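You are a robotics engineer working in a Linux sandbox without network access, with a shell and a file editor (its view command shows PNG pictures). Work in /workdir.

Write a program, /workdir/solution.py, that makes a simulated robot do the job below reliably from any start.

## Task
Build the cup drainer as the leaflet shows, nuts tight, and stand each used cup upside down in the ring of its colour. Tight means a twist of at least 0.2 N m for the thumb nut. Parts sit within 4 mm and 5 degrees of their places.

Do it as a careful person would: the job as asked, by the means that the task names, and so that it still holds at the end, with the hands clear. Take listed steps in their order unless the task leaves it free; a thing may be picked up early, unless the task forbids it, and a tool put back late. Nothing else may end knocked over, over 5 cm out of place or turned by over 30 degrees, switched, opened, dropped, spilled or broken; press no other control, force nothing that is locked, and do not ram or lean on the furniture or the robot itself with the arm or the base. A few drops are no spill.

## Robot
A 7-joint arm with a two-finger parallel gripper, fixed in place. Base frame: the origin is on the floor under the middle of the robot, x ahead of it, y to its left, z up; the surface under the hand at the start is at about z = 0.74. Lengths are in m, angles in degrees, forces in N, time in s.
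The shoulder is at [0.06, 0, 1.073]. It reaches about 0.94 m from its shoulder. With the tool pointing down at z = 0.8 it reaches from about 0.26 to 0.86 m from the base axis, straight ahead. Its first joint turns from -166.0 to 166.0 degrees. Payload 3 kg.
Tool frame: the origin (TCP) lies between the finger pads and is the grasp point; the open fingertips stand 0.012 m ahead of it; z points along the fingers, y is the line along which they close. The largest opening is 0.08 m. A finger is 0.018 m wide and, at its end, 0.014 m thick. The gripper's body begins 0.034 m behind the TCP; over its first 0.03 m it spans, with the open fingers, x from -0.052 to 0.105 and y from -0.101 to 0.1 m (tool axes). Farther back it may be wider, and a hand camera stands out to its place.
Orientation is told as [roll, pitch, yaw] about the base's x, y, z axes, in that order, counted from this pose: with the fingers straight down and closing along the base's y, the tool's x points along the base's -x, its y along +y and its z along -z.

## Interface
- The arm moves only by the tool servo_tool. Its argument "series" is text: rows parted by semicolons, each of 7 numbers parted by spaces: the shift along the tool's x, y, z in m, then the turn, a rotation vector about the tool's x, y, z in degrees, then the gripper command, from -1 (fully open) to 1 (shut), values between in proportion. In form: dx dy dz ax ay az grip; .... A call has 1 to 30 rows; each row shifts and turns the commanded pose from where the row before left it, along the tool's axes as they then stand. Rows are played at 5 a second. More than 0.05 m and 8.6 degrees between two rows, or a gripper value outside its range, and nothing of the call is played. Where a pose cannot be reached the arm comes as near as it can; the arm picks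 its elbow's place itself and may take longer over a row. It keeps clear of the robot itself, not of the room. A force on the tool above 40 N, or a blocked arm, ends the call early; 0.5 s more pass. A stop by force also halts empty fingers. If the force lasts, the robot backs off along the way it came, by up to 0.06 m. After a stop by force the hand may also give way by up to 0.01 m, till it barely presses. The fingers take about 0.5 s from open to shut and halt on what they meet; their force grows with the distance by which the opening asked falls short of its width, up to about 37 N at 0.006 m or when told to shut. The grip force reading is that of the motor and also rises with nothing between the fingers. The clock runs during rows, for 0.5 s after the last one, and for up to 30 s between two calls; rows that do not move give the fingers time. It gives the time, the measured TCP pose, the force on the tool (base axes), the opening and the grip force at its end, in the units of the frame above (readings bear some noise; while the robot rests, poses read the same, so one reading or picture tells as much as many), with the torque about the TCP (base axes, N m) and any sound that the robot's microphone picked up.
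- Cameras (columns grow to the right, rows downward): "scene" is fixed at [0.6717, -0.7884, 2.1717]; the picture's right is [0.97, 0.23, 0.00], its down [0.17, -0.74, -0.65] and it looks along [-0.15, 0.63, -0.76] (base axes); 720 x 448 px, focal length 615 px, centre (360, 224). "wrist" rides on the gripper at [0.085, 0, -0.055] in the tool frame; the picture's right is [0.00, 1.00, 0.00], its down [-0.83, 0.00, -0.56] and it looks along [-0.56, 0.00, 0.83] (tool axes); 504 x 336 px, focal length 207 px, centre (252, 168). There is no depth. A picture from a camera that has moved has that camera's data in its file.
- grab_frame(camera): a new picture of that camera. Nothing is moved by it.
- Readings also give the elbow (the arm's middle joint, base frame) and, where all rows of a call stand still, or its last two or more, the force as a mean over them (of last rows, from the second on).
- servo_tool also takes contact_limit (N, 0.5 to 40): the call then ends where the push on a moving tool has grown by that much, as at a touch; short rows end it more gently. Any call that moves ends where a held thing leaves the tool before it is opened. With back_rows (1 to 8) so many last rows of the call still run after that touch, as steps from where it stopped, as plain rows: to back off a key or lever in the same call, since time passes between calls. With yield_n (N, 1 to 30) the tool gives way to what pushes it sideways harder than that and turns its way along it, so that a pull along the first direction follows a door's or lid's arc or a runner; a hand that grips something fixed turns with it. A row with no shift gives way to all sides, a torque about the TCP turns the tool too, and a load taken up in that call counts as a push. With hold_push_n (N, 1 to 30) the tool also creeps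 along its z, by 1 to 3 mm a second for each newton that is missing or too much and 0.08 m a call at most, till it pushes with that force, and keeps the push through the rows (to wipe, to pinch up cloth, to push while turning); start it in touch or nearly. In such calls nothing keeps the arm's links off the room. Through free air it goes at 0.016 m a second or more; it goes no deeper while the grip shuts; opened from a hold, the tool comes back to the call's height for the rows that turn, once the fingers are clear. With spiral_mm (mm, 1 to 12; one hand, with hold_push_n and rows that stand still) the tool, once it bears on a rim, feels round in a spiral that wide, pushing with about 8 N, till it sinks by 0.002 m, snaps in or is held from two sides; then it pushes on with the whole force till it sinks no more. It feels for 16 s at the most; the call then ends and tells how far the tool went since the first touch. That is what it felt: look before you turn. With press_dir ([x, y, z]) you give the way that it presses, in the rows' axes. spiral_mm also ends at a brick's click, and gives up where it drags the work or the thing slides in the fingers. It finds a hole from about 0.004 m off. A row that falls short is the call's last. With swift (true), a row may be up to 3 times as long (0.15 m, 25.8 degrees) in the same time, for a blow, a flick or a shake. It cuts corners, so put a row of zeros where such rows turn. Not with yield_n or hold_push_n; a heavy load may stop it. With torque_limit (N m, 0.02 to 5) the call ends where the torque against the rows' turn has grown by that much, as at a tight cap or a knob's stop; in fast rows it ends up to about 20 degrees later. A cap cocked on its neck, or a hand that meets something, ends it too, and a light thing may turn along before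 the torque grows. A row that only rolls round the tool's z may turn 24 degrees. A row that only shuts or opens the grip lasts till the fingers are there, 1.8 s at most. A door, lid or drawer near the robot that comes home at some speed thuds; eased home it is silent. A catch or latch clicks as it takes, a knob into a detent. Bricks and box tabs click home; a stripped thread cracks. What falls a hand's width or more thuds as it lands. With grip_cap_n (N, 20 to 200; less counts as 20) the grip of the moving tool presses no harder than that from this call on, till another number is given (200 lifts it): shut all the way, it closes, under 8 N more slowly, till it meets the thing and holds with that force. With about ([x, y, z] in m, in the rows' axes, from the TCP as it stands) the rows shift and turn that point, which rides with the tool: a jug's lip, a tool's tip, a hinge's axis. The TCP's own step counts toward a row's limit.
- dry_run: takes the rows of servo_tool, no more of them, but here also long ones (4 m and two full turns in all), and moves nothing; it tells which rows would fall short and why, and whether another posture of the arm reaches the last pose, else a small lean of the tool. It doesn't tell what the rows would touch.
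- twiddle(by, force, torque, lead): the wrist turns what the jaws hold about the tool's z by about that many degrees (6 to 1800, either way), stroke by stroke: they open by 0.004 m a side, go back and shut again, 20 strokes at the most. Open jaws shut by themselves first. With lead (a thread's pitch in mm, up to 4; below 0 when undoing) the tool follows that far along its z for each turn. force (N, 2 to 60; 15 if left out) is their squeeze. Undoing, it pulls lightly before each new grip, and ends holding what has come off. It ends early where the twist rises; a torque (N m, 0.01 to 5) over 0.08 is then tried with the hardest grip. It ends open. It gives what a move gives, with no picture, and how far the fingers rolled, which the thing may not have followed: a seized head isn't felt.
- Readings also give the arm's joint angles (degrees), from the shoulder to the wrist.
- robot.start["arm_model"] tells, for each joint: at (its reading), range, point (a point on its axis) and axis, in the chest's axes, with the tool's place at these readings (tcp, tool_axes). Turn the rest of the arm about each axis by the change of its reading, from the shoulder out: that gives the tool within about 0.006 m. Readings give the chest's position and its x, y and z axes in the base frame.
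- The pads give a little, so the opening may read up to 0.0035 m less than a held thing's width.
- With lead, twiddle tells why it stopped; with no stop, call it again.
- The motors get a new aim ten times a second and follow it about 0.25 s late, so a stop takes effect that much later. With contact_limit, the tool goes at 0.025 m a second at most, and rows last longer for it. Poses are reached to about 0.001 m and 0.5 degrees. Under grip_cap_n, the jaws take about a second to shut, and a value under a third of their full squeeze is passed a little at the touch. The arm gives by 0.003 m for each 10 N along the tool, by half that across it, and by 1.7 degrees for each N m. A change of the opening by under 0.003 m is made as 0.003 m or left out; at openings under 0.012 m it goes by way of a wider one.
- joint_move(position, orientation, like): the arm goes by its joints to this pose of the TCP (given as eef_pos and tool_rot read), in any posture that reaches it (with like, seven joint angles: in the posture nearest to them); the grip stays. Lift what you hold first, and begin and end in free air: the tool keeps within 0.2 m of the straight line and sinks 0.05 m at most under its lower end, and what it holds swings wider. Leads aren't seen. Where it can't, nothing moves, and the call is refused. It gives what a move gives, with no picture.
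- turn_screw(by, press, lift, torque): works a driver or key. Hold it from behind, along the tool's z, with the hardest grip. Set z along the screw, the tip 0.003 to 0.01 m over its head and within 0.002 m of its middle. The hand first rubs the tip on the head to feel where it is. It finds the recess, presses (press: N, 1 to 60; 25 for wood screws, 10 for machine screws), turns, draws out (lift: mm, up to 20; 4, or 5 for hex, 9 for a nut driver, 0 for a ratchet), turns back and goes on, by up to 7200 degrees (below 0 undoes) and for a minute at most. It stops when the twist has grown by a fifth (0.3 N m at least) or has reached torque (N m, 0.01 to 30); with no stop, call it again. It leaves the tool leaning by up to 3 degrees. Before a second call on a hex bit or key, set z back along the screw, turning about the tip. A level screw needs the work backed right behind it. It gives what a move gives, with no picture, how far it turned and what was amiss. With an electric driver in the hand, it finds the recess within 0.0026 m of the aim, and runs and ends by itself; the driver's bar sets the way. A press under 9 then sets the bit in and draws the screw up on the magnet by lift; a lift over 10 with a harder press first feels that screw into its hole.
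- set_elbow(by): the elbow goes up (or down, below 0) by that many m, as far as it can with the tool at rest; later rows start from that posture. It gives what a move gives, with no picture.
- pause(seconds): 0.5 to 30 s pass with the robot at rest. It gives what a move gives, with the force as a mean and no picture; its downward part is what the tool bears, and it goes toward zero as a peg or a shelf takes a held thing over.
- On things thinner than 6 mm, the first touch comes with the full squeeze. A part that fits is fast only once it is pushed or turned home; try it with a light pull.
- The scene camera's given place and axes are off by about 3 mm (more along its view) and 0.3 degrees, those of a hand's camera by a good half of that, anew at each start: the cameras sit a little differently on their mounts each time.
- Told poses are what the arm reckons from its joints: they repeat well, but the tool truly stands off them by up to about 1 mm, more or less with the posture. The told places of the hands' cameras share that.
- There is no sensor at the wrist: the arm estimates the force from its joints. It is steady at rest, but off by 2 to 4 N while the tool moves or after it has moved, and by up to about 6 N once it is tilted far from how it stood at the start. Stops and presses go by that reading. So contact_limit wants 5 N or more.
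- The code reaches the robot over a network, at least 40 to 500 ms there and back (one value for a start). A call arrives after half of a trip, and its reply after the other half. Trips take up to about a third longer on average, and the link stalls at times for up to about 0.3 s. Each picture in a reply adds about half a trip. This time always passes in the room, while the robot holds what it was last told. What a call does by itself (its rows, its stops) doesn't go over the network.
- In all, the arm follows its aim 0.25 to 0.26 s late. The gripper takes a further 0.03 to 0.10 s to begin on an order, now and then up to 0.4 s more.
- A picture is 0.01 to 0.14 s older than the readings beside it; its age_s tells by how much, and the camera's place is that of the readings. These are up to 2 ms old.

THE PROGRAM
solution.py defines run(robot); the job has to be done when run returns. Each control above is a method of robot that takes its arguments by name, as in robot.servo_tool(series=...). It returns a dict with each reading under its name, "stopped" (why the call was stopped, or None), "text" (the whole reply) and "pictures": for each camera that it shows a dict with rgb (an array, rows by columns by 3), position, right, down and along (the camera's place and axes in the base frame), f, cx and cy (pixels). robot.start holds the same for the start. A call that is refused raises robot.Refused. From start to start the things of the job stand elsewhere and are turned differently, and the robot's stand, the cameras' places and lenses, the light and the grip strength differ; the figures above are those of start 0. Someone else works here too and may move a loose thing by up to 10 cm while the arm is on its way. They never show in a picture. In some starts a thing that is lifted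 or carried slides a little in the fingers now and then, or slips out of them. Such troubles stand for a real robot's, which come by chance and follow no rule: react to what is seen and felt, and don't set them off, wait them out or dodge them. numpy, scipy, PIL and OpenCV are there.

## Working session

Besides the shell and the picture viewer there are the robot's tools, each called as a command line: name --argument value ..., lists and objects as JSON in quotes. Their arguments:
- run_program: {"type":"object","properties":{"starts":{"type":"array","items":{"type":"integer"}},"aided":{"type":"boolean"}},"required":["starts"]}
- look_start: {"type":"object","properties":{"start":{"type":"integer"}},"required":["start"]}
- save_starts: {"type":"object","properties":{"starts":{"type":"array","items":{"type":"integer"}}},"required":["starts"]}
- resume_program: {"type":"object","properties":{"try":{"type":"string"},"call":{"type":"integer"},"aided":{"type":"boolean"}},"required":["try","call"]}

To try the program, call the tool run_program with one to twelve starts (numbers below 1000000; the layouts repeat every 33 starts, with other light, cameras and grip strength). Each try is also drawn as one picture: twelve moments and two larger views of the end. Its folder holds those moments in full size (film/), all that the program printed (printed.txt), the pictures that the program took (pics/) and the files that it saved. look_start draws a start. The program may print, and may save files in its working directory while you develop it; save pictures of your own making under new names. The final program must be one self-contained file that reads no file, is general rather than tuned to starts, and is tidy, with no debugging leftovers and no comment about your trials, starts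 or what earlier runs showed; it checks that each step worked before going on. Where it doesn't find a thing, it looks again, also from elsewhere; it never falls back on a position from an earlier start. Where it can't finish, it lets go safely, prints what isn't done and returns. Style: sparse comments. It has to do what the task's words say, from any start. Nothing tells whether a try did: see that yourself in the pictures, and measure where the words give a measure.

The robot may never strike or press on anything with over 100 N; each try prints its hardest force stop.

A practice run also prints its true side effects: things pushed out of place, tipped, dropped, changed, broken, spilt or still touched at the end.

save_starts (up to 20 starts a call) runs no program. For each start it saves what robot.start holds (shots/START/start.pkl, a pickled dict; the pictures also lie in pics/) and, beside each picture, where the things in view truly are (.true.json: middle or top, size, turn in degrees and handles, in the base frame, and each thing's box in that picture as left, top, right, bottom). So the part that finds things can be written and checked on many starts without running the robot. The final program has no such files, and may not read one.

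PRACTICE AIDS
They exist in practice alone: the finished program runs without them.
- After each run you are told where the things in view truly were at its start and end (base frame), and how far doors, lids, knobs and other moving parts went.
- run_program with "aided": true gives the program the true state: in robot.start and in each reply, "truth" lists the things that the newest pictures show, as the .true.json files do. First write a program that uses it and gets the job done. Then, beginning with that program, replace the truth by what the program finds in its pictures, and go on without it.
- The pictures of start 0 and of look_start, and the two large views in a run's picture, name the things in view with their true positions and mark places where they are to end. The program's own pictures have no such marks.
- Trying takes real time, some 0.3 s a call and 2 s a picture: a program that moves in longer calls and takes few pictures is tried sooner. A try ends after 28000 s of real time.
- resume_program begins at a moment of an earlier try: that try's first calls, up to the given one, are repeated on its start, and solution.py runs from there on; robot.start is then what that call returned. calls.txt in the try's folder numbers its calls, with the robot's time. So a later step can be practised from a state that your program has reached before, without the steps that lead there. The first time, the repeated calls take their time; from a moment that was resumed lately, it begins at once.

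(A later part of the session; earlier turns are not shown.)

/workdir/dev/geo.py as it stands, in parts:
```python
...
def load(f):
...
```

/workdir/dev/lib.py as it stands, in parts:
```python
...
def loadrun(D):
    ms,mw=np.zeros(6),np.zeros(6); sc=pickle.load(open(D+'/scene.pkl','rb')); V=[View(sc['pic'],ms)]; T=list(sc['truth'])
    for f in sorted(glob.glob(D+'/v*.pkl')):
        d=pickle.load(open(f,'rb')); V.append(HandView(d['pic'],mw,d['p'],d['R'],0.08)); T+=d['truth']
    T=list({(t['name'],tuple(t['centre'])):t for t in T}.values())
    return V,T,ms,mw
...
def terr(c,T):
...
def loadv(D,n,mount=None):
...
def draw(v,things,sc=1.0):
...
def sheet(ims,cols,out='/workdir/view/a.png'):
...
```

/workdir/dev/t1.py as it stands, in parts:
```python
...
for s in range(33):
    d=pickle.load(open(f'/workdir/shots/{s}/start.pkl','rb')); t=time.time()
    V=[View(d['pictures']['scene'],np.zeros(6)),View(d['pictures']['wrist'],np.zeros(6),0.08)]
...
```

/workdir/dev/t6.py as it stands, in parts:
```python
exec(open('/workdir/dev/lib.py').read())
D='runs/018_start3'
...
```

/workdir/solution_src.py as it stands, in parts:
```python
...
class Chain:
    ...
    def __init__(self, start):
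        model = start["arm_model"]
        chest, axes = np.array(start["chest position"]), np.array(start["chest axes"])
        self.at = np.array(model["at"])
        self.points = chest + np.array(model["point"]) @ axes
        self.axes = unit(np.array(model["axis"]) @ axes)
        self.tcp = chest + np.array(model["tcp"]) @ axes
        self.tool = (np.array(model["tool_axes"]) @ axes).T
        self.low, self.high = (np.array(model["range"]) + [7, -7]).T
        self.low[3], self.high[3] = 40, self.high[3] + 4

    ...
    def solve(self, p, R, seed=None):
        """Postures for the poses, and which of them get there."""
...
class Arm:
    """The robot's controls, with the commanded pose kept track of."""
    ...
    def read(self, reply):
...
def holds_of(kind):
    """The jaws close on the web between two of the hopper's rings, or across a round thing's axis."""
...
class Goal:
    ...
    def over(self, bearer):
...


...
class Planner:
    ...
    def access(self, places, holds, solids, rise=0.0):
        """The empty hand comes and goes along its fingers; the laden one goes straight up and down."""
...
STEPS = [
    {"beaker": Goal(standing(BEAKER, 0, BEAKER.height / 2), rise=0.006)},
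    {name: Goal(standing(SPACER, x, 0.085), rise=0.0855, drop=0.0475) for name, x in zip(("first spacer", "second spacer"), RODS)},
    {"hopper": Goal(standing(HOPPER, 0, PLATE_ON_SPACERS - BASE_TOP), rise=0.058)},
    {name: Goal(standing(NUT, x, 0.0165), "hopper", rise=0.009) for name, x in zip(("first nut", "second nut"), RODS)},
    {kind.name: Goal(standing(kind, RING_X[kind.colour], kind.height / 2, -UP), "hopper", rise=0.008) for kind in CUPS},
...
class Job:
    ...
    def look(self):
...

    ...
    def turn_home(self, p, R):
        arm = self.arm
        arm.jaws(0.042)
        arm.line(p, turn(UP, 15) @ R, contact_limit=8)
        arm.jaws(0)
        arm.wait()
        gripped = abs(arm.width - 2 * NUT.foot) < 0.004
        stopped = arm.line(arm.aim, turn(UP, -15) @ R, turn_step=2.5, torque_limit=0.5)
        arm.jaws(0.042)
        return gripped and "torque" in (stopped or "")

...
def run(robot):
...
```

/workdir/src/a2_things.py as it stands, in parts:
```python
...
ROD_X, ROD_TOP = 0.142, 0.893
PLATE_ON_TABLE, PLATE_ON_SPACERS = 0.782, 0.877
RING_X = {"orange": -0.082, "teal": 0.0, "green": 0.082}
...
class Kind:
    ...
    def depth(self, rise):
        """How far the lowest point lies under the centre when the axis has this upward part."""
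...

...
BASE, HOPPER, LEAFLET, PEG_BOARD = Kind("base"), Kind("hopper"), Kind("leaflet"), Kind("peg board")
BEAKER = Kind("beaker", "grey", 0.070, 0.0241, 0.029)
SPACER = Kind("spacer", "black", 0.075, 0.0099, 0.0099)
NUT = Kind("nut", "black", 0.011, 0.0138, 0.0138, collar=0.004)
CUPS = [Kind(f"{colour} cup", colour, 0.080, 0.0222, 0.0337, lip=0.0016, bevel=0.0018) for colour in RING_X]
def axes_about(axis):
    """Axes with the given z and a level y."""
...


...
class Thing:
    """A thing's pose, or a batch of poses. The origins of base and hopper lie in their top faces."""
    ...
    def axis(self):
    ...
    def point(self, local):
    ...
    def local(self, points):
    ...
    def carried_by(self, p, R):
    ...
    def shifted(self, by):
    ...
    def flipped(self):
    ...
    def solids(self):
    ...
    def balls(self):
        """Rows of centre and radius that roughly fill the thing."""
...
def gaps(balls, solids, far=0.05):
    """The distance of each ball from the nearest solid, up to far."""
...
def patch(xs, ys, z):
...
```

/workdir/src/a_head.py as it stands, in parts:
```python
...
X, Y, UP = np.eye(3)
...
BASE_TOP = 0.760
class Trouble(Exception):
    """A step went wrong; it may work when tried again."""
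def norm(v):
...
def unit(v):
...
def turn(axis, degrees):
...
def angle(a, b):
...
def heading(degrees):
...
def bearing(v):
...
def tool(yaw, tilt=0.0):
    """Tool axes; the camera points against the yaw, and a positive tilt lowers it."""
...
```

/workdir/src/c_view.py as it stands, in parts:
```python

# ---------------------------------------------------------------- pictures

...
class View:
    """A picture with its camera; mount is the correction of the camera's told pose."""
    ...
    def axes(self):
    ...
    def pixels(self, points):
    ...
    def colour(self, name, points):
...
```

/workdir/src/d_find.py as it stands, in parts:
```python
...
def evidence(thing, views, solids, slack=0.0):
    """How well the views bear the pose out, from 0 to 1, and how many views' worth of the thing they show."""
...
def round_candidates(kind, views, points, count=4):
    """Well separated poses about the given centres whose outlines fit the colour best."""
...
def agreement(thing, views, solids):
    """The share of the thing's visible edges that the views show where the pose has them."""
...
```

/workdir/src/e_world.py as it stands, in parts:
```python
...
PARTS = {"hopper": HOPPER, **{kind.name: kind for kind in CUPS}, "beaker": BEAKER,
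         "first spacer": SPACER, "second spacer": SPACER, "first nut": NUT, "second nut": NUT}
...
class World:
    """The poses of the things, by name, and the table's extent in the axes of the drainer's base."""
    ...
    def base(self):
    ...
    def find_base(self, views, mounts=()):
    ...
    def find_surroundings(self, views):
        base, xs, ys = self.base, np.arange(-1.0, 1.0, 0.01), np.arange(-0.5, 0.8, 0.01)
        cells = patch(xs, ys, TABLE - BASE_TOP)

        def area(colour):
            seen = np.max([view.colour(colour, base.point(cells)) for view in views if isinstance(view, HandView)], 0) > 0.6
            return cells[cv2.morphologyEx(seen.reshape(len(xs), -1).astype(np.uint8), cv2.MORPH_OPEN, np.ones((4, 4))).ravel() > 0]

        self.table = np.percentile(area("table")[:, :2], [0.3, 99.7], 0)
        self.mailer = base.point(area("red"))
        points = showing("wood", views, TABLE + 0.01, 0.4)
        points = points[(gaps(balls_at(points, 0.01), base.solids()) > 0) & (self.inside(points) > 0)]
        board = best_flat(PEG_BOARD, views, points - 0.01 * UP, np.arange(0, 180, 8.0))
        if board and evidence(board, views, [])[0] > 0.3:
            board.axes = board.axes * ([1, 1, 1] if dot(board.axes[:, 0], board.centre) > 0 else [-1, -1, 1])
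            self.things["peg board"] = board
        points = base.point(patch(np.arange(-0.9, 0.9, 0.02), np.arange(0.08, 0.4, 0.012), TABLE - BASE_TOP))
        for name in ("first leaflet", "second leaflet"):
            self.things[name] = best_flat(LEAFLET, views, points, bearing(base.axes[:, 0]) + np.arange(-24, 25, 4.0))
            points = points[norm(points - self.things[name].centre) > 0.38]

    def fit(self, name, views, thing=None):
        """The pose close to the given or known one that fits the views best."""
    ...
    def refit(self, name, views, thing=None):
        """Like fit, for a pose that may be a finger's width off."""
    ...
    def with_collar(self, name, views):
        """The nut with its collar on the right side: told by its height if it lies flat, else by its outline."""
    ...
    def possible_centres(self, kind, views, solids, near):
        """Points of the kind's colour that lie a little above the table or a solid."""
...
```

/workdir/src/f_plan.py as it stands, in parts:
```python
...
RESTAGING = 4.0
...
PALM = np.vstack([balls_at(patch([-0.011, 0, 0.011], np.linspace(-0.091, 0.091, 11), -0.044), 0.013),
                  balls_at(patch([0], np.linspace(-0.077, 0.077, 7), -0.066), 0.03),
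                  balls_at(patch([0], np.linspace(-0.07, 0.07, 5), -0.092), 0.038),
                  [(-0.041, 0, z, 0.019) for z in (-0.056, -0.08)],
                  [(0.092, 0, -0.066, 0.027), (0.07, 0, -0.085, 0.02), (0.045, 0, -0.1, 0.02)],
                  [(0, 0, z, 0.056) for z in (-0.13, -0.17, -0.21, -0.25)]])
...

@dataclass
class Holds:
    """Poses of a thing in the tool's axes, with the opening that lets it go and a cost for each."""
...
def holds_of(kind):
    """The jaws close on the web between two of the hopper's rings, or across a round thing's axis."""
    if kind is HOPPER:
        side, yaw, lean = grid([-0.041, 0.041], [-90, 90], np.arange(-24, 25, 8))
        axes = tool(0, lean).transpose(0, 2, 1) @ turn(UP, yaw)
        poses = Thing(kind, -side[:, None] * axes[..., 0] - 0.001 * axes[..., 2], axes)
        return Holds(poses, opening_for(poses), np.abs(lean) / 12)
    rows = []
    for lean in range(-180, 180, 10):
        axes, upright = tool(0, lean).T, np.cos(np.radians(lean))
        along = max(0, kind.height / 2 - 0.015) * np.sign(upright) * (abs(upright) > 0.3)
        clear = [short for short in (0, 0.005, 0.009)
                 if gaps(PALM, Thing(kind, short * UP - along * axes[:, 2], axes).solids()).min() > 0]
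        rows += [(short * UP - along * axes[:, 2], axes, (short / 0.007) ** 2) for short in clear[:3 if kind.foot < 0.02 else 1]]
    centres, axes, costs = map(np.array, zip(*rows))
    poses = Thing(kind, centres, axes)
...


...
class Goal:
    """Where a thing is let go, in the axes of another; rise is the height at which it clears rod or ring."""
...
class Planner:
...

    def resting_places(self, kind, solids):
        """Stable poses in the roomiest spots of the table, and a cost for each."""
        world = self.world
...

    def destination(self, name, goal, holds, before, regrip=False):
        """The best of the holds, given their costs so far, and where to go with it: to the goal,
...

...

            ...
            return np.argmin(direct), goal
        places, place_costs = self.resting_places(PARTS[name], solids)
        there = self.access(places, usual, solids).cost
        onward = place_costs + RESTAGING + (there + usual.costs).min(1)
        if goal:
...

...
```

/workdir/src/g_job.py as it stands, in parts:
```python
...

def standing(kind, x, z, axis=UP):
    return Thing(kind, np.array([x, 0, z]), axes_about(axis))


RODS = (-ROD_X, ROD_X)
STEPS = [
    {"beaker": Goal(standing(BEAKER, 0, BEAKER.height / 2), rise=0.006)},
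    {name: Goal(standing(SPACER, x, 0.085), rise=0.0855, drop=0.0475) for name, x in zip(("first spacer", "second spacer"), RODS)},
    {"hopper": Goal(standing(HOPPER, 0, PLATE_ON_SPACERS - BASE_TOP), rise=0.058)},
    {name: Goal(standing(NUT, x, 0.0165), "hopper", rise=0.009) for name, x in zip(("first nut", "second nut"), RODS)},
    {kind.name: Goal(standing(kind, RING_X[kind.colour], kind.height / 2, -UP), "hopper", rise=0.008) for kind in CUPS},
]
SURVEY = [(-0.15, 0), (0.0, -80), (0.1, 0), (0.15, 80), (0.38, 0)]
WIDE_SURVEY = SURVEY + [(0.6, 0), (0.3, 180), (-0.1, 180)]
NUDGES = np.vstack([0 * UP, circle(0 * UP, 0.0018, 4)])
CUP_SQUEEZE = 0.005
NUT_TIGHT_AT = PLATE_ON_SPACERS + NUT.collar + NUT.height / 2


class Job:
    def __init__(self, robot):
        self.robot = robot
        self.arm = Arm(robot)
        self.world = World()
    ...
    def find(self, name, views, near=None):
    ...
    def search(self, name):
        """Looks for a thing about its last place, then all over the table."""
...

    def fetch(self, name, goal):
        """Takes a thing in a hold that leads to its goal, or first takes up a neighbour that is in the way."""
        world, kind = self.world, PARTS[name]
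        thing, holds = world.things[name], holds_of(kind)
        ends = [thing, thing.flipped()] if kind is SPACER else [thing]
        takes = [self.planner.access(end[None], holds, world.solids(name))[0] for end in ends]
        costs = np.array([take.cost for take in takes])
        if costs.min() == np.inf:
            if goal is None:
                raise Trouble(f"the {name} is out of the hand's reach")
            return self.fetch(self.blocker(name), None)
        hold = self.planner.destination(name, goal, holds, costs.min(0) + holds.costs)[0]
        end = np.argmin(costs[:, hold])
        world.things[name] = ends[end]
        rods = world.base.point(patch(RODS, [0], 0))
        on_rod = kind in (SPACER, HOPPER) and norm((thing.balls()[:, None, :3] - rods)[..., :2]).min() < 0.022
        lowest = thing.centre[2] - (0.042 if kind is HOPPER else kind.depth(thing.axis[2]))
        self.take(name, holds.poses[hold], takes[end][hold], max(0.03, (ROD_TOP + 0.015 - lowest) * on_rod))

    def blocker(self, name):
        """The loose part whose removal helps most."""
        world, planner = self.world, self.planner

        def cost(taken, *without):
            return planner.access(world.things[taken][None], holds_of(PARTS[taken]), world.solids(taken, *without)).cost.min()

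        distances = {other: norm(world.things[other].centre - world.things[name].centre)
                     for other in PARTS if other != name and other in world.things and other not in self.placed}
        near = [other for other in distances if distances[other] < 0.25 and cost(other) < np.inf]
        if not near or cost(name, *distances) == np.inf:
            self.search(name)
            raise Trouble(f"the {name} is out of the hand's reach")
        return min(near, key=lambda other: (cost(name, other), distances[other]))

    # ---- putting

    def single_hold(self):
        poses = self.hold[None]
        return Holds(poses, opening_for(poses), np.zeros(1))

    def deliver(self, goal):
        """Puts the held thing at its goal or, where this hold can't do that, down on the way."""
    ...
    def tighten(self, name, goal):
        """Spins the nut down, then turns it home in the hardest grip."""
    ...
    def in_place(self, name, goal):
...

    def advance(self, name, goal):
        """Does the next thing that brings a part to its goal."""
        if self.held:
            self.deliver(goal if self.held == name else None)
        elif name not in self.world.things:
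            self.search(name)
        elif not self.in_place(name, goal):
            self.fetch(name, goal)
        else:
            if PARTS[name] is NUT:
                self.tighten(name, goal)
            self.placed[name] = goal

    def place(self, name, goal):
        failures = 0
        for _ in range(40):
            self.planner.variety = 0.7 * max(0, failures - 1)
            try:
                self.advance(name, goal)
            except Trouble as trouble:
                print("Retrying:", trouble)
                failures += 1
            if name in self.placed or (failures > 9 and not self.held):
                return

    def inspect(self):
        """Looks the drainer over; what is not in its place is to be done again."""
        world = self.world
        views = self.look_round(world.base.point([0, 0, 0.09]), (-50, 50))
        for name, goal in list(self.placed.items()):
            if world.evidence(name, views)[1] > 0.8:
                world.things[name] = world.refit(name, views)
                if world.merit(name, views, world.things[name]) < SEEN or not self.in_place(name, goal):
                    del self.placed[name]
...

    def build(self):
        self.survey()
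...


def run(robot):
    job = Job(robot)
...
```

```bash
cd /workdir && cat > dev/mock.py <<'E'
exec(open('/workdir/dev/lib.py').read())
class R0:
    Refused=KeyError
    def __init__(s,P): s.start=P
def go(s,p,R):
    q,ok=s.chain.solve(p[None],R[None],s.q[None].astype(float)); 
    if not ok[0]: OUT.append('UNREACH')
    s.q=q[0]; s.p=s.aim=p; s.R=s.aim_R=R
Arm.line=lambda s,p,R=None,**k: go(s,p,s.aim_R if R is None else R) or ('torque' if 'torque_limit' in k else None)
def sw(s,ps,Rs,q): s.q=q; s.p=s.aim=ps[-1]; s.R=s.aim_R=Rs[-1]
Arm.swing=sw; Arm.wait=lambda s,n=2: None; Arm.twiddle=lambda s,**k:'torque'
def jaws(s,w): s.width=w if w else 0.028
Arm.jaws=jaws
Job.look=lambda s: (s.held and s.world.things.__setitem__(s.held,s.hold.carried_by(s.arm.p,s.arm.R)),None)[1]
Job.watch=lambda s,n: None; Job.watch_hold=lambda s: s.look(); Job.check_grip=lambda s: None
World.sighted=lambda s,n,v: s.things[n]; World.refit=lambda s,n,V,t=None: t or s.things[n]; World.merit=lambda *a:1; World.evidence=lambda *a,**k:(1,1)
Job.search=lambda s,n: OUT.append('search')
_p=Job.put; _t=Job.take
def put(s,g):
    _p(s,g); OUT.append(f"{angle(s.arm.R[:,2],-UP):.0f}"+('' if g.rise else f"@{g.pose.centre[0]:.2f},{g.pose.centre[1]:.2f}"))
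def take(s,n,h,a,l): OUT.append(f"|{n.split()[-1][:2] if 'cup' not in n else n[0].upper()}{angle(a.R[:,2],-UP):.0f}"+(f"c{a.cost:.0f}" if a.cost>4 else '')); _t(s,n,h,a,l)
Job.put=put; Job.take=take
_print=print
def print(*a): OUT.append('['+' '.join(map(str,a))[10:50]+']') if 'built' not in str(a) else 0
def survey(job):
    P=job.robot.start; w=job.world; v=View(P['pictures']['scene'],np.zeros(6)); v.__class__=HandView
    w.find_base([v]); w.find_surroundings([v]); w.table=np.array([[-0.315,-0.235],[0.885,0.565]])
    T=json.load(open(f'/workdir/shots/{job.s}/pics/000_scene.true.json')); T=T if isinstance(T,list) else T['things']
    for n,k in PARTS.items():
        c=[t for t in T if k.name in t['name']]
        if not c: OUT.append('no '+n); continue
        t=c[-1 if 'second' in n else 0]; ax=turn(UP,t['yaw']) if k is HOPPER else np.eye(3)
        th=Thing(k,np.array(t['centre'])+UP*(0.017 if k is HOPPER else k.collar/2),ax)
        if t.get('tilt'):
            o=[Thing(k,np.array(t['centre']),axes_about(turn(heading(a),float(t['tilt']))@UP)) for a in np.arange(0,360,10.)]
            th=max(o,key=lambda x:evidence(x,[v],[],0.002)[0])
        w.things[n]=th
Job.survey=survey
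for s in map(int,sys.argv[1:]):
    OUT=[]; t0=time.time(); Job.s=s; run(R0(pickle.load(open(f'/workdir/shots/{s}/start.pkl','rb')))); _print(s,' '.join(OUT).replace(' |','|')[:520],round(time.time()-t0),flush=True)
E
(timeout 550 python dev/mock.py 0 4 14 15 16 2>&1 | tail -12) & (timeout 550 python dev/mock.py 22 26 28 30 31 2>&1 | tail -12); wait
```

```text
0 |be0 0|sp0 0|sp0 0|ho0 0|nu0 0|nu0 0|O40 41@0.38,-0.10|O49 50@0.28,-0.16|O0 0|T30 51@0.38,-0.10|T49 50@0.28,-0.16|T0 0|G50 50@0.28,-0.16|G50 50@0.28,-0.16|G50 50@0.28,-0.16|G50 50@0.28,-0.16|G50 50@0.28,-0.16|G50 50@0.28,-0.16|G50 50@0.28,-0.16|G50 50@0.28,-0.16|G50 50@0.28,-0.16|G50 50@0.28,-0.16|G50 50@0.28,-0.16|G50 50@0.28,-0.16|G50 50@0.28,-0.16|G50 50@0.28,-0.16|G50 50@0.28,-0.16|G50 50@0.28,-0.16|G50 50@0.28,-0.16|G50 50@0.28,-0.16|G50 50@0.28,-0.16|G50 50@0.28,-0.16|G50 50@0.28,-0.16|G50 50@0.28,-0.16|G50 5 315
4 |be0 0|sp41 50@0.46,-0.10|sp0 0|sp0 0|ho0 0 search [the first nut is out of the hand's reach] search [the first nut is out of the hand's reach] search [the first nut is out of the hand's reach] search [the first nut is out of the hand's reach] search [the first nut is out of the hand's reach] search [the first nut is out of the hand's reach] search [the first nut is out of the hand's reach] search [the first nut is out of the hand's reach] search [the first nut is out of the hand's reach] search [the first nut is o 35
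14 |be0 0|sp0 0|sp41 40@0.62,-0.10|sp0 0|ho0 0 search [the first nut is out of the hand's reach] search [the first nut is out of the hand's reach] search [the first nut is out of the hand's reach] search [the first nut is out of the hand's reach] search [the first nut is out of the hand's reach] search [the first nut is out of the hand's reach] search [the first nut is out of the hand's reach] search [the first nut is out of the hand's reach] search [the first nut is out of the hand's reach] search [the first nut is o 52
15 |be0 0|sp10 10|sp0 0|ho0 0|nu0 0|nu10 [there is no way to put the second nut do] [there is no way to put the second nut do] [there is no way to put the second nut do] [there is no way to put the second nut do] [there is no way to put the second nut do] [there is no way to put the second nut do] search [the second nut is out of the hand's reac] search [the second nut is out of the hand's reac] search [the second nut is out of the hand's reac] search [the second nut is out of the hand's reac] search [the second nut i 36
16 |be0 0|sp0 0|sp0 0|ho0 0|nu0 0 search [the second nut is out of the hand's reac] search [the second nut is out of the hand's reac] search [the second nut is out of the hand's reac] search [the second nut is out of the hand's reac] search [the second nut is out of the hand's reac] search [the second nut is out of the hand's reac] search [the second nut is out of the hand's reac] search [the second nut is out of the hand's reac] search [the second nut is out of the hand's reac] search [the second nut is out of the ha 11
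22 |be0 0|sp37c6 50@0.40,-0.12|sp0 0|sp10 10|ho0 0 search [the first nut is out of the hand's reach] search [the first nut is out of the hand's reach] search [the first nut is out of the hand's reach] search [the first nut is out of the hand's reach] search [the first nut is out of the hand's reach] search [the first nut is out of the hand's reach] search [the first nut is out of the hand's reach] search [the first nut is out of the hand's reach] search [the first nut is out of the hand's reach] search [the first nut  44
26 |be0 0|sp0 0 search [the second spacer is out of the hand's r] search [the second spacer is out of the hand's r] search [the second spacer is out of the hand's r] search [the second spacer is out of the hand's r] search [the second spacer is out of the hand's r] search [the second spacer is out of the hand's r] search [the second spacer is out of the hand's r] search [the second spacer is out of the hand's r] search [the second spacer is out of the hand's r] search [the second spacer is out of the hand's r] search  52
28 |be0 0|sp0 0|sp0 0|ho0 0|nu0 0|nu13 0|O30 30@0.38,-0.10|O40 40@0.38,-0.10|O40 40@0.38,-0.10|O40 40@0.38,-0.10|O40 40@0.38,-0.10|O40 40@0.38,-0.10|O40 40@0.38,-0.10|O40 40@0.38,-0.10|O40 40@0.38,-0.10|O40 40@0.38,-0.10|O40 40@0.38,-0.10|O40 40@0.38,-0.10|O40 40@0.38,-0.10|O40 40@0.38,-0.10|O40 40@0.38,-0.10|O40 40@0.38,-0.10|O40 40@0.38,-0.10|O40 40@0.38,-0.10|O40 40@0.38,-0.10|O40 40@0.38,-0.10|T0 0@0.54,-0.12|T50 50@0.54,-0.12|T50 50@0.54,-0.12|T50 50@0.54,-0.12|T50 50@0.54,-0.12|T50 50@0.54,-0.12|T50 50@0.54,-0.1 418
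```

```bash
cd /workdir && python - <<'E'
def sub(f,a,b,n=1):
    s=open(f).read(); assert s.count(a)>=1,(f,a); open(f,'w').write(s.replace(a,b) if n==0 else s.replace(a,b,n))
sub('src/g_job.py','''        poses = self.hold[None]
''','''        hold = self.hold
        across = unit(np.cross(Y, hold.axis))
        poses = (hold if hold.kind is HOPPER else replace(hold, axes=np.array([across, np.cross(hold.axis, across), hold.axis]).T))[None]
''')
sub('dev/mock.py','for s in map(int,sys.argv[1:]):','for s in map(int,sys.argv[1:] if __name__=="__main__" and "mock" in sys.argv[0] else []):')
E
cat > dev/t9.py <<'E'
exec(open('/workdir/dev/mock.py').read())
ims=[]
for s in (4,14,16,22,26,15):
    Job.s=s; OUT=[]; P=pickle.load(open(f'/workdir/shots/{s}/start.pkl','rb')); job=Job(R0(P)); job.survey(); w=job.world
    for n in PARTS:
        if n not in w.things: continue
        c=job.planner.access(w.things[n][None],holds_of(PARTS[n]),w.solids(n)).cost.min()
        c2=job.planner.access(w.things[n][None],holds_of(PARTS[n]),[]).cost.min()
        if c>4 or (s==15 and 'nut' in n):
            t=w.things[n]; _print(s,n,round(c,1),round(c2,1),w.base.local(t.centre).round(3),t.centre.round(3),round(t.tilt),{o:round(1e3*gaps(t.balls(),w.things[o].solids(),0.1).min()) for o in w.things if o!=n and gaps(t.balls(),w.things[o].solids(),0.1).min()<0.06})
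            v=View(P['pictures']['scene'],np.zeros(6)); u=v.pixels(t.centre).astype(int); im=np.asarray(P['pictures']['scene']['rgb'])[u[1]-40:u[1]+40,u[0]-40:u[0]+40,::-1]; ims.append(cv2.resize(np.ascontiguousarray(im),(320,320),interpolation=cv2.INTER_CUBIC))
sheet(ims,5)
E
python dev/t9.py
```

```text
16 first nut inf 0.1 [ 0.249 -0.109 -0.011] [ 0.616 -0.161  0.749] 0 {'peg board': 37, 'beaker': 39, 'first spacer': 30, 'second spacer': 30}
16 second nut inf 0.1 [ 0.186 -0.02  -0.01 ] [ 0.705 -0.099  0.75 ] 19 {'base': 8, 'peg board': 3, 'first spacer': 35}
22 first nut inf 1.0 [ 0.204  0.153 -0.011] [ 0.875 -0.217  0.749] 0 {'peg board': 41}
22 second nut inf 0.2 [-0.084  0.071 -0.011] [0.794 0.071 0.749] 0 {'base': 7, 'second spacer': 50}
26 teal cup inf 2.6 [-0.259  0.26   0.02 ] [0.629 0.696 0.78 ] 0 {}
26 second spacer inf inf [0.243 0.151 0.013] [0.909 0.265 0.773] 47 {'peg board': 21, 'first leaflet': 5}
15 first nut 0.2 0.1 [ 0.039  0.132 -0.011] [0.459 0.596 0.749] 0 {}
15 second nut 2.5 0.1 [ 0.29   0.074 -0.006] [0.595 0.377 0.754] 90 {'peg board': 3, 'second spacer': 38}
```

View /workdir/view/a.png

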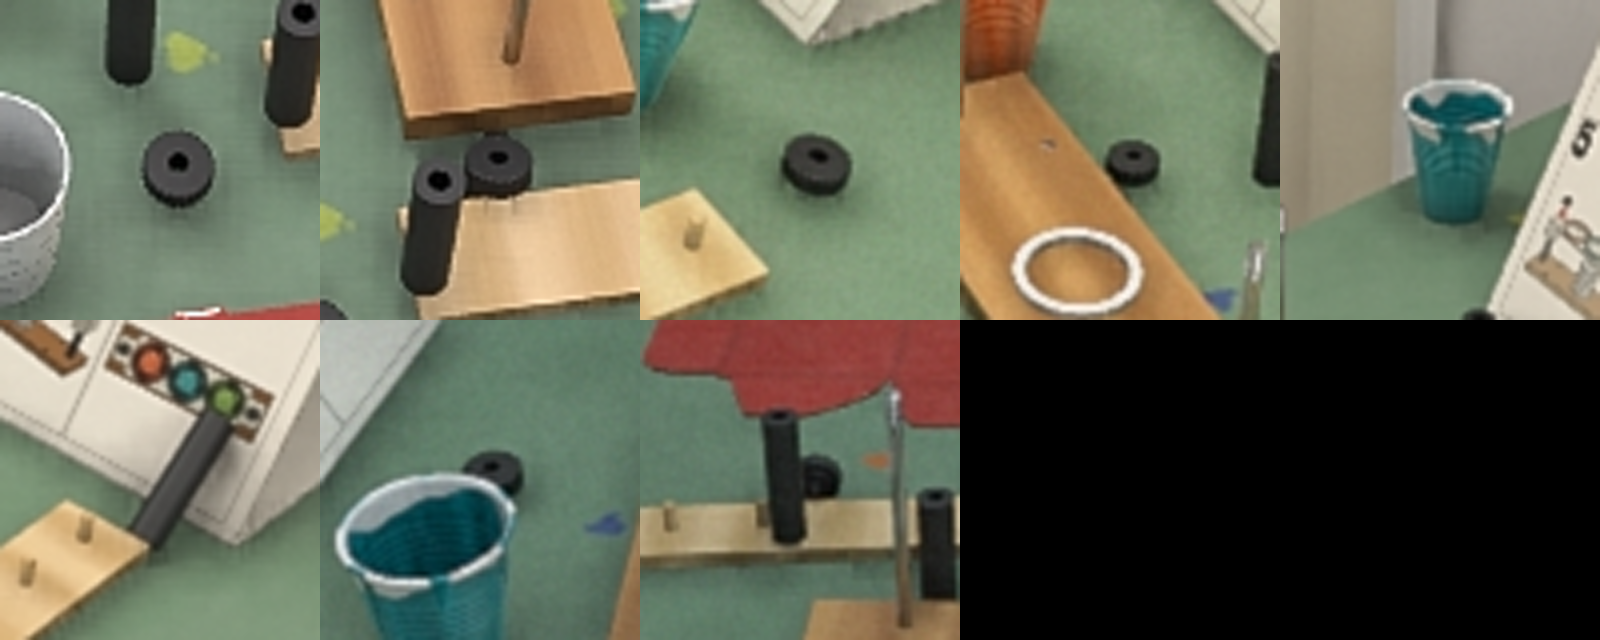

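```bash
cd /workdir && cat > dev/t10.py <<'E'
exec(open('/workdir/dev/mock.py').read())
def mk(s):
    Job.s=s; P=pickle.load(open(f'/workdir/shots/{s}/start.pkl','rb')); job=Job(R0(P)); job.survey(); return job
OUT=[]
if 't10' in sys.argv[0]:
    job=mk(26); ch=job.arm.chain; _print(ch.low,ch.high,job.robot.start['arm_model']['range'])
    for r in (0.86,0.9,0.94,0.98,1.02):
        tl=np.arange(-70,71,10.); R=tool(0*tl,tl); R2=tool(0*tl+180,-tl); p=np.tile([r,0,0.77],(len(tl),1))
        _print(r,tl[ch.solve(p,R)[1]],tl[ch.solve(p,R2)[1]])
    t=job.world.things['second spacer']; _print(t.axis,bearing(t.axis),bearing(t.centre))
    for s,n in ((16,'first nut'),(16,'second nut'),(22,'first nut'),(22,'second nut'),(26,'teal cup'),(4,'first nut'),(4,'second nut'),(14,'first nut'),(14,'second nut')):
        job=mk(s); w=job.world; c=lambda *wo: round(job.planner.access(w.things[n][None],holds_of(PARTS[n]),w.solids(n,*wo)).cost.min(),1)
        out=[c(),c(*PARTS)]+[(o,c(*PARTS,o)) for o in ('base','peg board','first leaflet','second leaflet') if c(*PARTS,o)<c(*PARTS)-1]
        for st in STEPS[:3]:
            for k,g in st.items(): w.things[k]=g.over(w.base).shifted(-g.drop*UP)
            out.append(c(*[o for o in PARTS if not any(o in x for x in STEPS[:STEPS.index(st)+1])]))
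        _print(s,n,w.base.local(w.things[n].centre).round(3),round(norm(w.things[n].centre[:2]),2),*out)
E
python dev/t10.py
```

```text
[-157.  -92. -157.   40. -157.  -26. -202.] [157.  92. 157. 171. 157. 172. 112.] [[-164.0, 164.0], [-99.0, 99.0], [-164.0, 164.0], [6.0, 174.0], [-164.0, 164.0], [-33.0, 179.0], [-209.0, 119.0]]
0.86 [10. 20. 30. 40. 50.] [10. 20. 30. 40. 50.]
0.9 [20. 30. 40. 50. 60.] [20. 30. 40. 50. 60.]
0.94 [40. 50. 60.] [40. 50. 60.]
0.98 [] []
1.02 [] []
[ 0.     -0.7314  0.682 ] -90.0 16.252943192633747
16 first nut [ 0.249 -0.109 -0.011] 0.64 inf 0.1 0.1 0.1 0.2
16 second nut [ 0.186 -0.02  -0.01 ] 0.71 inf 2.6 ('base', np.float64(1.3)) ('peg board', np.float64(1.1)) 2.6 2.6 inf
22 first nut [ 0.204  0.153 -0.011] 0.9 inf 5.0 ('base', np.float64(1.0)) ('peg board', np.float64(3.0)) 5.0 5.0 inf
22 second nut [-0.084  0.071 -0.011] 0.8 inf 0.9 0.9 0.9 inf
26 teal cup [-0.259  0.26   0.02 ] 0.94 inf 3.7 3.7 3.7 3.7
4 first nut [ 0.007  0.105 -0.011] 0.77 0.1 0.1 0.4 0.4 inf
4 second nut [ 0.113  0.083 -0.011] 0.76 0.4 0.4 0.4 0.6 3.7
14 first nut [ 0.006  0.117 -0.011] 0.77 0.4 0.2 1.6 1.6 inf
14 second nut [-0.073  0.09  -0.011] 0.77 2.4 0.2 0.3 0.3 inf
```

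```bash
cd /workdir && python - <<'E'
def sub(f,a,b,n=1):
    s=open(f).read(); assert s.count(a)>=1,(f,a); open(f,'w').write(s.replace(a,b) if n==0 else s.replace(a,b,n))
f='src/f_plan.py'
sub(f,'''        along = max(0, kind.height / 2 - 0.015) * np.sign(upright) * (abs(upright) > 0.3)
        clear = [short for short in (0, 0.005, 0.009)
                 if gaps(PALM, Thing(kind, short * UP - along * axes[:, 2], axes).solids()).min() > 0]
        rows += [(short * UP - along * axes[:, 2], axes, (short / 0.007) ** 2) for short in clear[:3 if kind.foot < 0.02 else 1]]
''','''        ends = [np.sign(upright)] if abs(upright) > 0.3 else [0]
        for end in [-1, 0, 1] if kind is SPACER and abs(upright) < 0.55 else ends:
            along = end * max(0, kind.height / 2 - 0.015) * axes[:, 2]
            clear = [short for short in (0, 0.005, 0.009) if gaps(PALM, Thing(kind, short * UP - along, axes).solids()).min() > 0]
            rows += [(short * UP - along, axes, (short / 0.007) ** 2) for short in clear[:3 if kind.foot < 0.02 else 1]]
''')
sub(f,'''        places, place_costs = self.resting_places(PARTS[name], solids)
        there = self.access(places, usual, solids).cost
''','''        later = solids + [solid for other, thing in finished(self.world.base).items() if other != name for solid in thing.solids()]
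        places, place_costs = self.resting_places(PARTS[name], later)
        there = self.access(places, usual, later).cost
''')
s=open(f).read()
a=s.index('@dataclass\nclass Access')
s=s[:a]+'''def standing(kind, x, z, axis=UP):
    return Thing(kind, np.array([x, 0, z]), axes_about(axis))


RODS = (-ROD_X, ROD_X)
STEPS = [
    {"beaker": Goal(standing(BEAKER, 0, BEAKER.height / 2), rise=0.006)},
    {name: Goal(standing(SPACER, x, 0.085), rise=0.0855, drop=0.0475) for name, x in zip(("first spacer", "second spacer"), RODS)},
    {"hopper": Goal(standing(HOPPER, 0, PLATE_ON_SPACERS - BASE_TOP), rise=0.058)},
    {name: Goal(standing(NUT, x, 0.0165), "hopper", rise=0.009) for name, x in zip(("first nut", "second nut"), RODS)},
    {kind.name: Goal(standing(kind, RING_X[kind.colour], kind.height / 2, -UP), "hopper", rise=0.008) for kind in CUPS},
]


def finished(base):
    """The poses of the parts in the finished drainer."""
    things = {"base": base}
    for step in STEPS:
        things.update({name: goal.over(things[goal.on]).shifted(-goal.drop * UP) for name, goal in step.items()})
    return {name: things[name] for name in PARTS}


'''+s[a:]
s=s.replace('''    def resting_places(self''','''    def effort(self, thing, solids, rise=0.0):
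        """The cost of the best hold on a thing in this pose."""
        holds = holds_of(thing.kind)
        return min(99, (self.access(thing[None], holds, solids, rise).cost + holds.costs).min())

    def resting_places(self''')
open(f,'w').write(s)

f='src/g_job.py'
s=open(f).read()
a=s.index('def standing'); b=s.index('SURVEY = ')
s=s[:a]+s[b:]
a=s.index('    def fetch('); b=s.index('    # ---- putting')
s=s[:a]+'''    def fetch(self, name, goal):
        """Takes a thing in a hold that leads to its goal or, with no goal, to a resting place."""
        world, kind = self.world, PARTS[name]
        thing, holds = world.things[name], holds_of(kind)
        ends = [thing, thing.flipped()] if kind is SPACER else [thing]
        takes = [self.planner.access(end[None], holds, world.solids(name))[0] for end in ends]
        costs = np.array([take.cost for take in takes])
        if costs.min() == np.inf:
            self.search(name)
            raise Trouble(f"the {name} is out of the hand's reach")
        hold = self.planner.destination(name, goal, holds, costs.min(0) + holds.costs)[0]
        end = np.argmin(costs[:, hold])
        world.things[name] = ends[end]
        rods = world.base.point(patch(RODS, [0], 0))
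        on_rod = kind in (SPACER, HOPPER) and norm((thing.balls()[:, None, :3] - rods)[..., :2]).min() < 0.022
        lowest = thing.centre[2] - (0.042 if kind is HOPPER else kind.depth(thing.axis[2]))
        self.take(name, holds.poses[hold], takes[end][hold], max(0.03, (ROD_TOP + 0.015 - lowest) * on_rod))

    def loose(self):
        return [name for name in PARTS if name in self.world.things and name not in self.placed]

    def effort(self, name, *without):
        if name not in self.world.things:
            return 99
        return self.planner.effort(self.world.things[name], self.world.solids(name, *without))

    def blocker(self, name, goal):
        """A loose part that has to go before this one can be taken and put, if there is one."""
        world, place = self.world, goal.over(self.world.things[goal.on])
        others = [other for other in self.loose() if other != name]

        def cost(*without):
            seat = place.shifted(-goal.drop * UP).balls()
            taken = any(gaps(seat, world.things[other].solids()).min() < 0.001 for other in others if other not in without)
            return self.effort(name, *without) + self.planner.effort(place, world.solids(name, *without), goal.rise) + 99 * taken

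        if cost() < cost(*others) + RESTAGING:
            return None
        movable = [other for other in others if self.effort(other) < 99]
        return min(movable, key=lambda other: cost(other) + 20 * norm(world.things[other].centre - world.things[name].centre), default=None)

    def shut_in(self, step):
        """A loose part that would be hard to take once this step is done, if there is one."""
        world, loose = self.world, self.loose()
        built = [solid for name in step for solid in finished(world.base)[name].solids()]
        for name in loose:
            if name not in step and self.planner.effort(world.things[name], world.solids(*loose) + built) > self.effort(name, *loose) + 2:
                return name
        return None

'''+s[b:]
a=s.index('    def advance('); b=s.index('    def inspect(')
s=s[:a]+'''    def advance(self, name, goal):
        """Does the next thing that brings a part to its goal or, with no goal, out of the way."""
        if self.held == name:
            self.deliver(goal)
            return goal is None
        if self.held:
            self.deliver(None)
        elif name not in self.world.things:
            self.search(name)
        elif goal and self.in_place(name, goal):
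            if PARTS[name] is NUT:
                self.tighten(name, goal)
            self.placed[name] = goal
            return True
        else:
            blocker = self.blocker(name, goal)
            self.fetch(*((blocker, None) if blocker else (name, goal)))
        return False

    def bring(self, name, goal):
        failures = 0
        for _ in range(30):
            self.planner.variety = 0.7 * max(0, failures - 1)
            try:
                if self.advance(name, goal):
                    return
            except Trouble as trouble:
                print("Retrying:", trouble)
                failures += 1
            if failures > 7 and not self.held:
                return

'''+s[b:]
a=s.index('    def build('); b=s.index('def run(')
s=s[:a]+'''    def do_step(self, step):
        """Places the step's parts, the easiest first."""
        for _ in range(4):
            name = self.shut_in(step)
            if name is None:
                break
            self.bring(name, None)
        waiting = [name for name in step if name not in self.placed]
        while waiting:
            name = min(waiting, key=self.effort)
            waiting.remove(name)
            self.bring(name, step[name])
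        return all(name in self.placed for name in step)

    def build(self):
        self.survey()
        setbacks = 0
        while setbacks < 4:
            step = next((step for step in STEPS if not all(name in self.placed for name in step)), None)
            if step is None:
                return
            before = len(self.placed)
            try:
                done = self.do_step(step)
                self.inspect()
            except Trouble as trouble:
                print("Retrying:", trouble)
                done = False
            setbacks += not done or len(self.placed) <= before


'''+s[b:]
s=s.replace('''        world, place = self.world, goal.over(self.world.things[goal.on])
        others = [other for other in self.loose() if other != name]

        def cost(*without):
            seat''','''        world, others = self.world, [other for other in self.loose() if other != name]

        def cost(*without):
            if goal is None:
                return self.effort(name, *without)
            place = goal.over(world.things[goal.on])
            seat''')
open(f,'w').write(s)
f='dev/mock.py'
sub(f,'''    P=job.robot.start; w=job.world;''','''    DD=[d for d in glob.glob(f'/workdir/runs/015_start{job.s}') if job.s!=14]
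    if DD:
        V,T,ms,mw=loadrun(DD[0]); w=job.world; M=(World.refit,World.merit,World.evidence); World.refit,World.merit,World.evidence=REAL
        w.find_base(V,(mw,ms)); w.find_surroundings(V)
        for n in PARTS:
            if not w.find(n,V): OUT.append('no '+n)
            elif PARTS[n] is NUT and w.things[n].tilt>30: w.things[n]=w.with_collar(n,V)
        World.refit,World.merit,World.evidence=M
        return
    P=job.robot.start; w=job.world;''')
sub(f,'class R0:','REAL=(World.refit,World.merit,World.evidence)\nclass R0:')
E
(timeout 570 python dev/mock.py 0 4 14 15 16 2>&1 | tail -12) & (timeout 570 python dev/mock.py 22 26 28 30 31 2>&1 | tail -12); wait
```

```text
0 |be0 0|sp0 0|sp0 0|ho0 0|nu0 0|nu0 0|O40 41@0.38,-0.10|O49 50@0.28,-0.16|O0 0|G40 41@0.38,-0.10|G49 50@0.28,-0.16|G0 0|T30 51@-0.14,-0.14|T50 50@0.28,-0.16|T0 0 73
4 search [the beaker is out of the hand's reach] search [the beaker is out of the hand's reach] search [the beaker is out of the hand's reach] search [the beaker is out of the hand's reach] search [the beaker is out of the hand's reach] search [the beaker is out of the hand's reach] search [the beaker is out of the hand's reach] search [the beaker is out of the hand's reach] search [the beaker is out of the hand's reach] search [the beaker is out of the hand's reach] search [the beaker is out of the hand's reach] sea 55
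14 |nu0 0@0.54,-0.02|be0 0|sp0 0|sp41 40@0.38,0.06|sp0 0|T10 10@0.38,0.06|nu0 0@0.62,-0.12|ho0 0|nu0 0|nu0 0|T30 51@0.62,-0.10|T49 50@0.54,-0.10|T0 0|G30 51@0.62,-0.10|G49 50@0.54,-0.10|G0 0|O30 51@0.62,-0.10|O49 50@0.54,-0.10|O0 0 142
15 no beaker search search search search search search search search search search search search search search search search search search search search search search search search search search search search search search search search search search search search search search search search search search search search search search search search search search search search search search search search search search search search search search search search search search search search search search search search search 36
16 no beaker search search search search search search search search search search search search search search search search search search search search search search search search search search search search search search search search search search search search search search search search search search search search search search search search search search search search search search search search search search search search search search search search search search search search search search search search search 30
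22 no beaker search search search search search search search search search search search search search search search search search search search search search search search search search search search search search search search search search search search search search search search search search search search search search search search search search search search search search search search search search search search search search search search search search search search search search search search search search 36
26 no beaker search search search search search search search search search search search search search search search search search search search search search search search search search search search search search search search search search search search search search search search search search search search search search search search search search search search search search search search search search search search search search search search search search search search search search search search search search 45
28 search [the beaker is out of the hand's reach] search [the beaker is out of the hand's reach] search [the beaker is out of the hand's reach] search [the beaker is out of the hand's reach] search [the beaker is out of the hand's reach] search [the beaker is out of the hand's reach] search [the beaker is out of the hand's reach] search [the beaker is out of the hand's reach] search [the beaker is out of the hand's reach] search [the beaker is out of the hand's reach] search [the beaker is out of the hand's reach] sea 59
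30 |be0 0|sp0 0|sp0 0|ho0 0|nu0 0|nu0 0|T40 41@0.38,0.06|T49 50@0.38,0.06|T0 0|G40 41@0.38,0.06|G49 50@0.38,0.06|G0 0|O40 41@0.38,0.06|O49 50@0.38,0.06|O0 0 114
31 |be30 30@0.30,-0.14|be0 0|sp0 0|sp0 0|nu0 0@0.30,-0.14|nu0 0@0.44,-0.10|ho0 0|nu0 0|nu0 0|O40 41@0.38,-0.10|O49 50@0.30,-0.14|O0 0|G40 41@0.38,-0.10|G49 50@0.30,-0.14|G0 0|T40 41@0.38,-0.10|T49 50@0.30,-0.14|T0 0 87
```

```bash
cd /workdir && cat > dev/t11.py <<'E'
exec(open('/workdir/dev/lib.py').read())
def newrun(D,N=5):
    ms,mw=np.zeros(6),np.zeros(6); sc=pickle.load(open(D+'/scene.pkl','rb')); V=[View(sc['pic'],ms)]; T=list(sc['truth'] or [])
    for n in range(1,N+1): v=loadv(D,n,mw)[0]; V.append(v); T+=v.d['truth']
    return V,T,ms,mw
if 't11' in sys.argv[0]:
  for D in sys.argv[2:]:
    D=glob.glob('runs/'+D)[0]
    V,T,ms,mw=loadrun(D) if D<'runs/016' else newrun(D); w=World(); w.find_base(V,(mw,ms)); w.find_surroundings(V)
    for n in PARTS:
        if any(k in n for k in sys.argv[1].split(',')):
            k=PARTS[n]; S=w.solids(n)
            for g in round_candidates(k,V,w.possible_centres(k,V,S,None)):
                a=w.fit(n,V,g); b=w.refit(n,V,g)
                print(D[-7:],n,'guess',terr(g,T),'|',*[f'{terr(t,T)} e{evidence(t,V,S)[0]:.2f}/{evidence(t,V,S)[1]:.1f} a{agreement(t,V,S):.2f} |' for t in (a,b)])
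        w.find(n,V)
E
python dev/t11.py beaker 015_start4 015_start15 015_start26 020_start2
```

```text
_start4 beaker guess [122 391  9] 86/0 | [124 395  7] 79/0 e0.33/5.2 a0.31 | [124 395  7] 79/0 e0.33/5.2 a0.31 |
_start4 beaker guess [101 412  9] 86/0 | [104 411  9] 82/0 e0.34/5.1 a0.29 | [108 418  5] 81/0 e0.44/4.5 a0.41 |
_start4 beaker guess [101 412  9] 86/0 | [102 414  9] 80/0 e0.31/5.2 a0.27 | [102 414  9] 80/0 e0.31/5.2 a0.27 |
_start4 beaker guess [129 384  9] 86/0 | [132 383  7] 86/0 e0.27/5.4 a0.24 | [128 397  0] 99/0 e0.44/4.8 a0.38 |
start15 beaker guess [125 311  9] 86/0 | [128 312  8] 83/0 e0.35/4.9 a0.29 | [128 312  8] 83/0 e0.35/4.9 a0.29 |
start15 beaker guess [139 297  9] 86/0 | [141 297  8] 87/0 e0.34/4.8 a0.26 | [141 312  2] 74/0 e0.43/4.5 a0.38 |
start15 beaker guess [147 290  9] 86/0 | [147 291  8] 84/0 e0.29/4.9 a0.23 | [147 291  8] 84/0 e0.29/4.9 a0.23 |
start15 beaker guess [125 326  9] 86/0 | [126 328  6] 86/0 e0.39/3.9 a0.33 | [126 328  6] 86/0 e0.39/3.9 a0.33 |
start26 beaker guess [220 209  9] 86/0 | [219 211  5] 86/0 e0.37/5.2 a0.34 | [219 211  5] 86/0 e0.37/5.2 a0.34 |
start26 beaker guess [220 209  9] 86/0 | [218 211  8] 87/0 e0.25/5.2 a0.34 | [218 211  8] 87/0 e0.25/5.2 a0.34 |
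start26 beaker guess [198 230  9] 86/0 | [199 232  7] 89/0 e0.28/5.3 a0.29 | [199 232  7] 89/0 e0.28/5.3 a0.29 |
start26 beaker guess [184 230  9] 86/0 | [187 231 10] 90/0 e0.24/5.7 a0.18 | [187 231 10] 90/0 e0.24/5.7 a0.18 |
_start2 beaker guess [ 4 -3 -1] | [-1 0 2] e0.91/5.3 a0.84 | [-1 0 2] e0.91/5.3 a0.84 |
_start2 beaker guess [-3 4 9] 180/0 | [-1 0 7] 172/0 e0.56/5.4 a0.46 | [-1 0 7] 172/0 e0.56/5.4 a0.46 |
_start2 beaker guess [-3 4 9] 86/0 | [-3 4 7] 85/0 e0.43/5.3 a0.32 | [-3 4 7] 85/0 e0.43/5.3 a0.32 |
_start2 beaker guess [ 4 -3 9] 86/0 | [ 3 -6 11] 93/0 e0.41/5.3 a0.32 | [ 3 -6 11] 93/0 e0.41/5.3 a0.32 |
```

```bash
cd /workdir && cat > dev/t12.py <<'E'
exec(open('/workdir/dev/t11.py').read())
D='runs/015_start4'; V,T,ms,mw=loadrun(D); w=World(); w.find_base(V,(mw,ms)); w.find_surroundings(V)
t=[t for t in T if 'beaker' in t['name']][0]; c=Thing(BEAKER,np.array(t['centre']),np.eye(3)); S=w.solids()
print(t,w.base.local(c.centre),evidence(c,V,S),agreement(c,V,S),[round(evidence(c,[v],S)[1],1) for v in V])
P=w.possible_centres(BEAKER,V,S,None); cover=sum(view.colour('grey', P + offset) for view in V for offset in 0.5 * 0.024 * np.array([X, -X, Y, -Y])) / 4
d=norm(P-c.centre); print(len(P),d.min(),cover[np.argmin(d)],np.sort(cover)[::-1][[0,100,400,min(800,len(P)-1)]])
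ims=[]
for v in V[1:7]:
    v.d={'pic':{'rgb':v.rgb.astype(np.uint8)}}; ims.append(draw(v,[c],0.8))
sheet(ims,3)
E
python dev/t12.py
```

```text
{'name': 'catch beaker', 'centre': [0.556, 0.102, 0.775], 'size': [0.058, 0.057, 0.07], 'yaw': -2.0, 'tilt': 0, 'foot_top_z': [0.74, 0.81]} [ 0.3106 -0.2028  0.0148] (np.float64(0.9411566234758881), np.float64(0.9999999999999998)) 0.8467536826935435 [np.float64(1.0), np.float64(0.0), np.float64(0.0), np.float64(0.0), np.float64(0.0), np.float64(0.0)]
5958 0.007292031920362955 0.9878287 [6.     5.6114 4.9213 4.4877]
```

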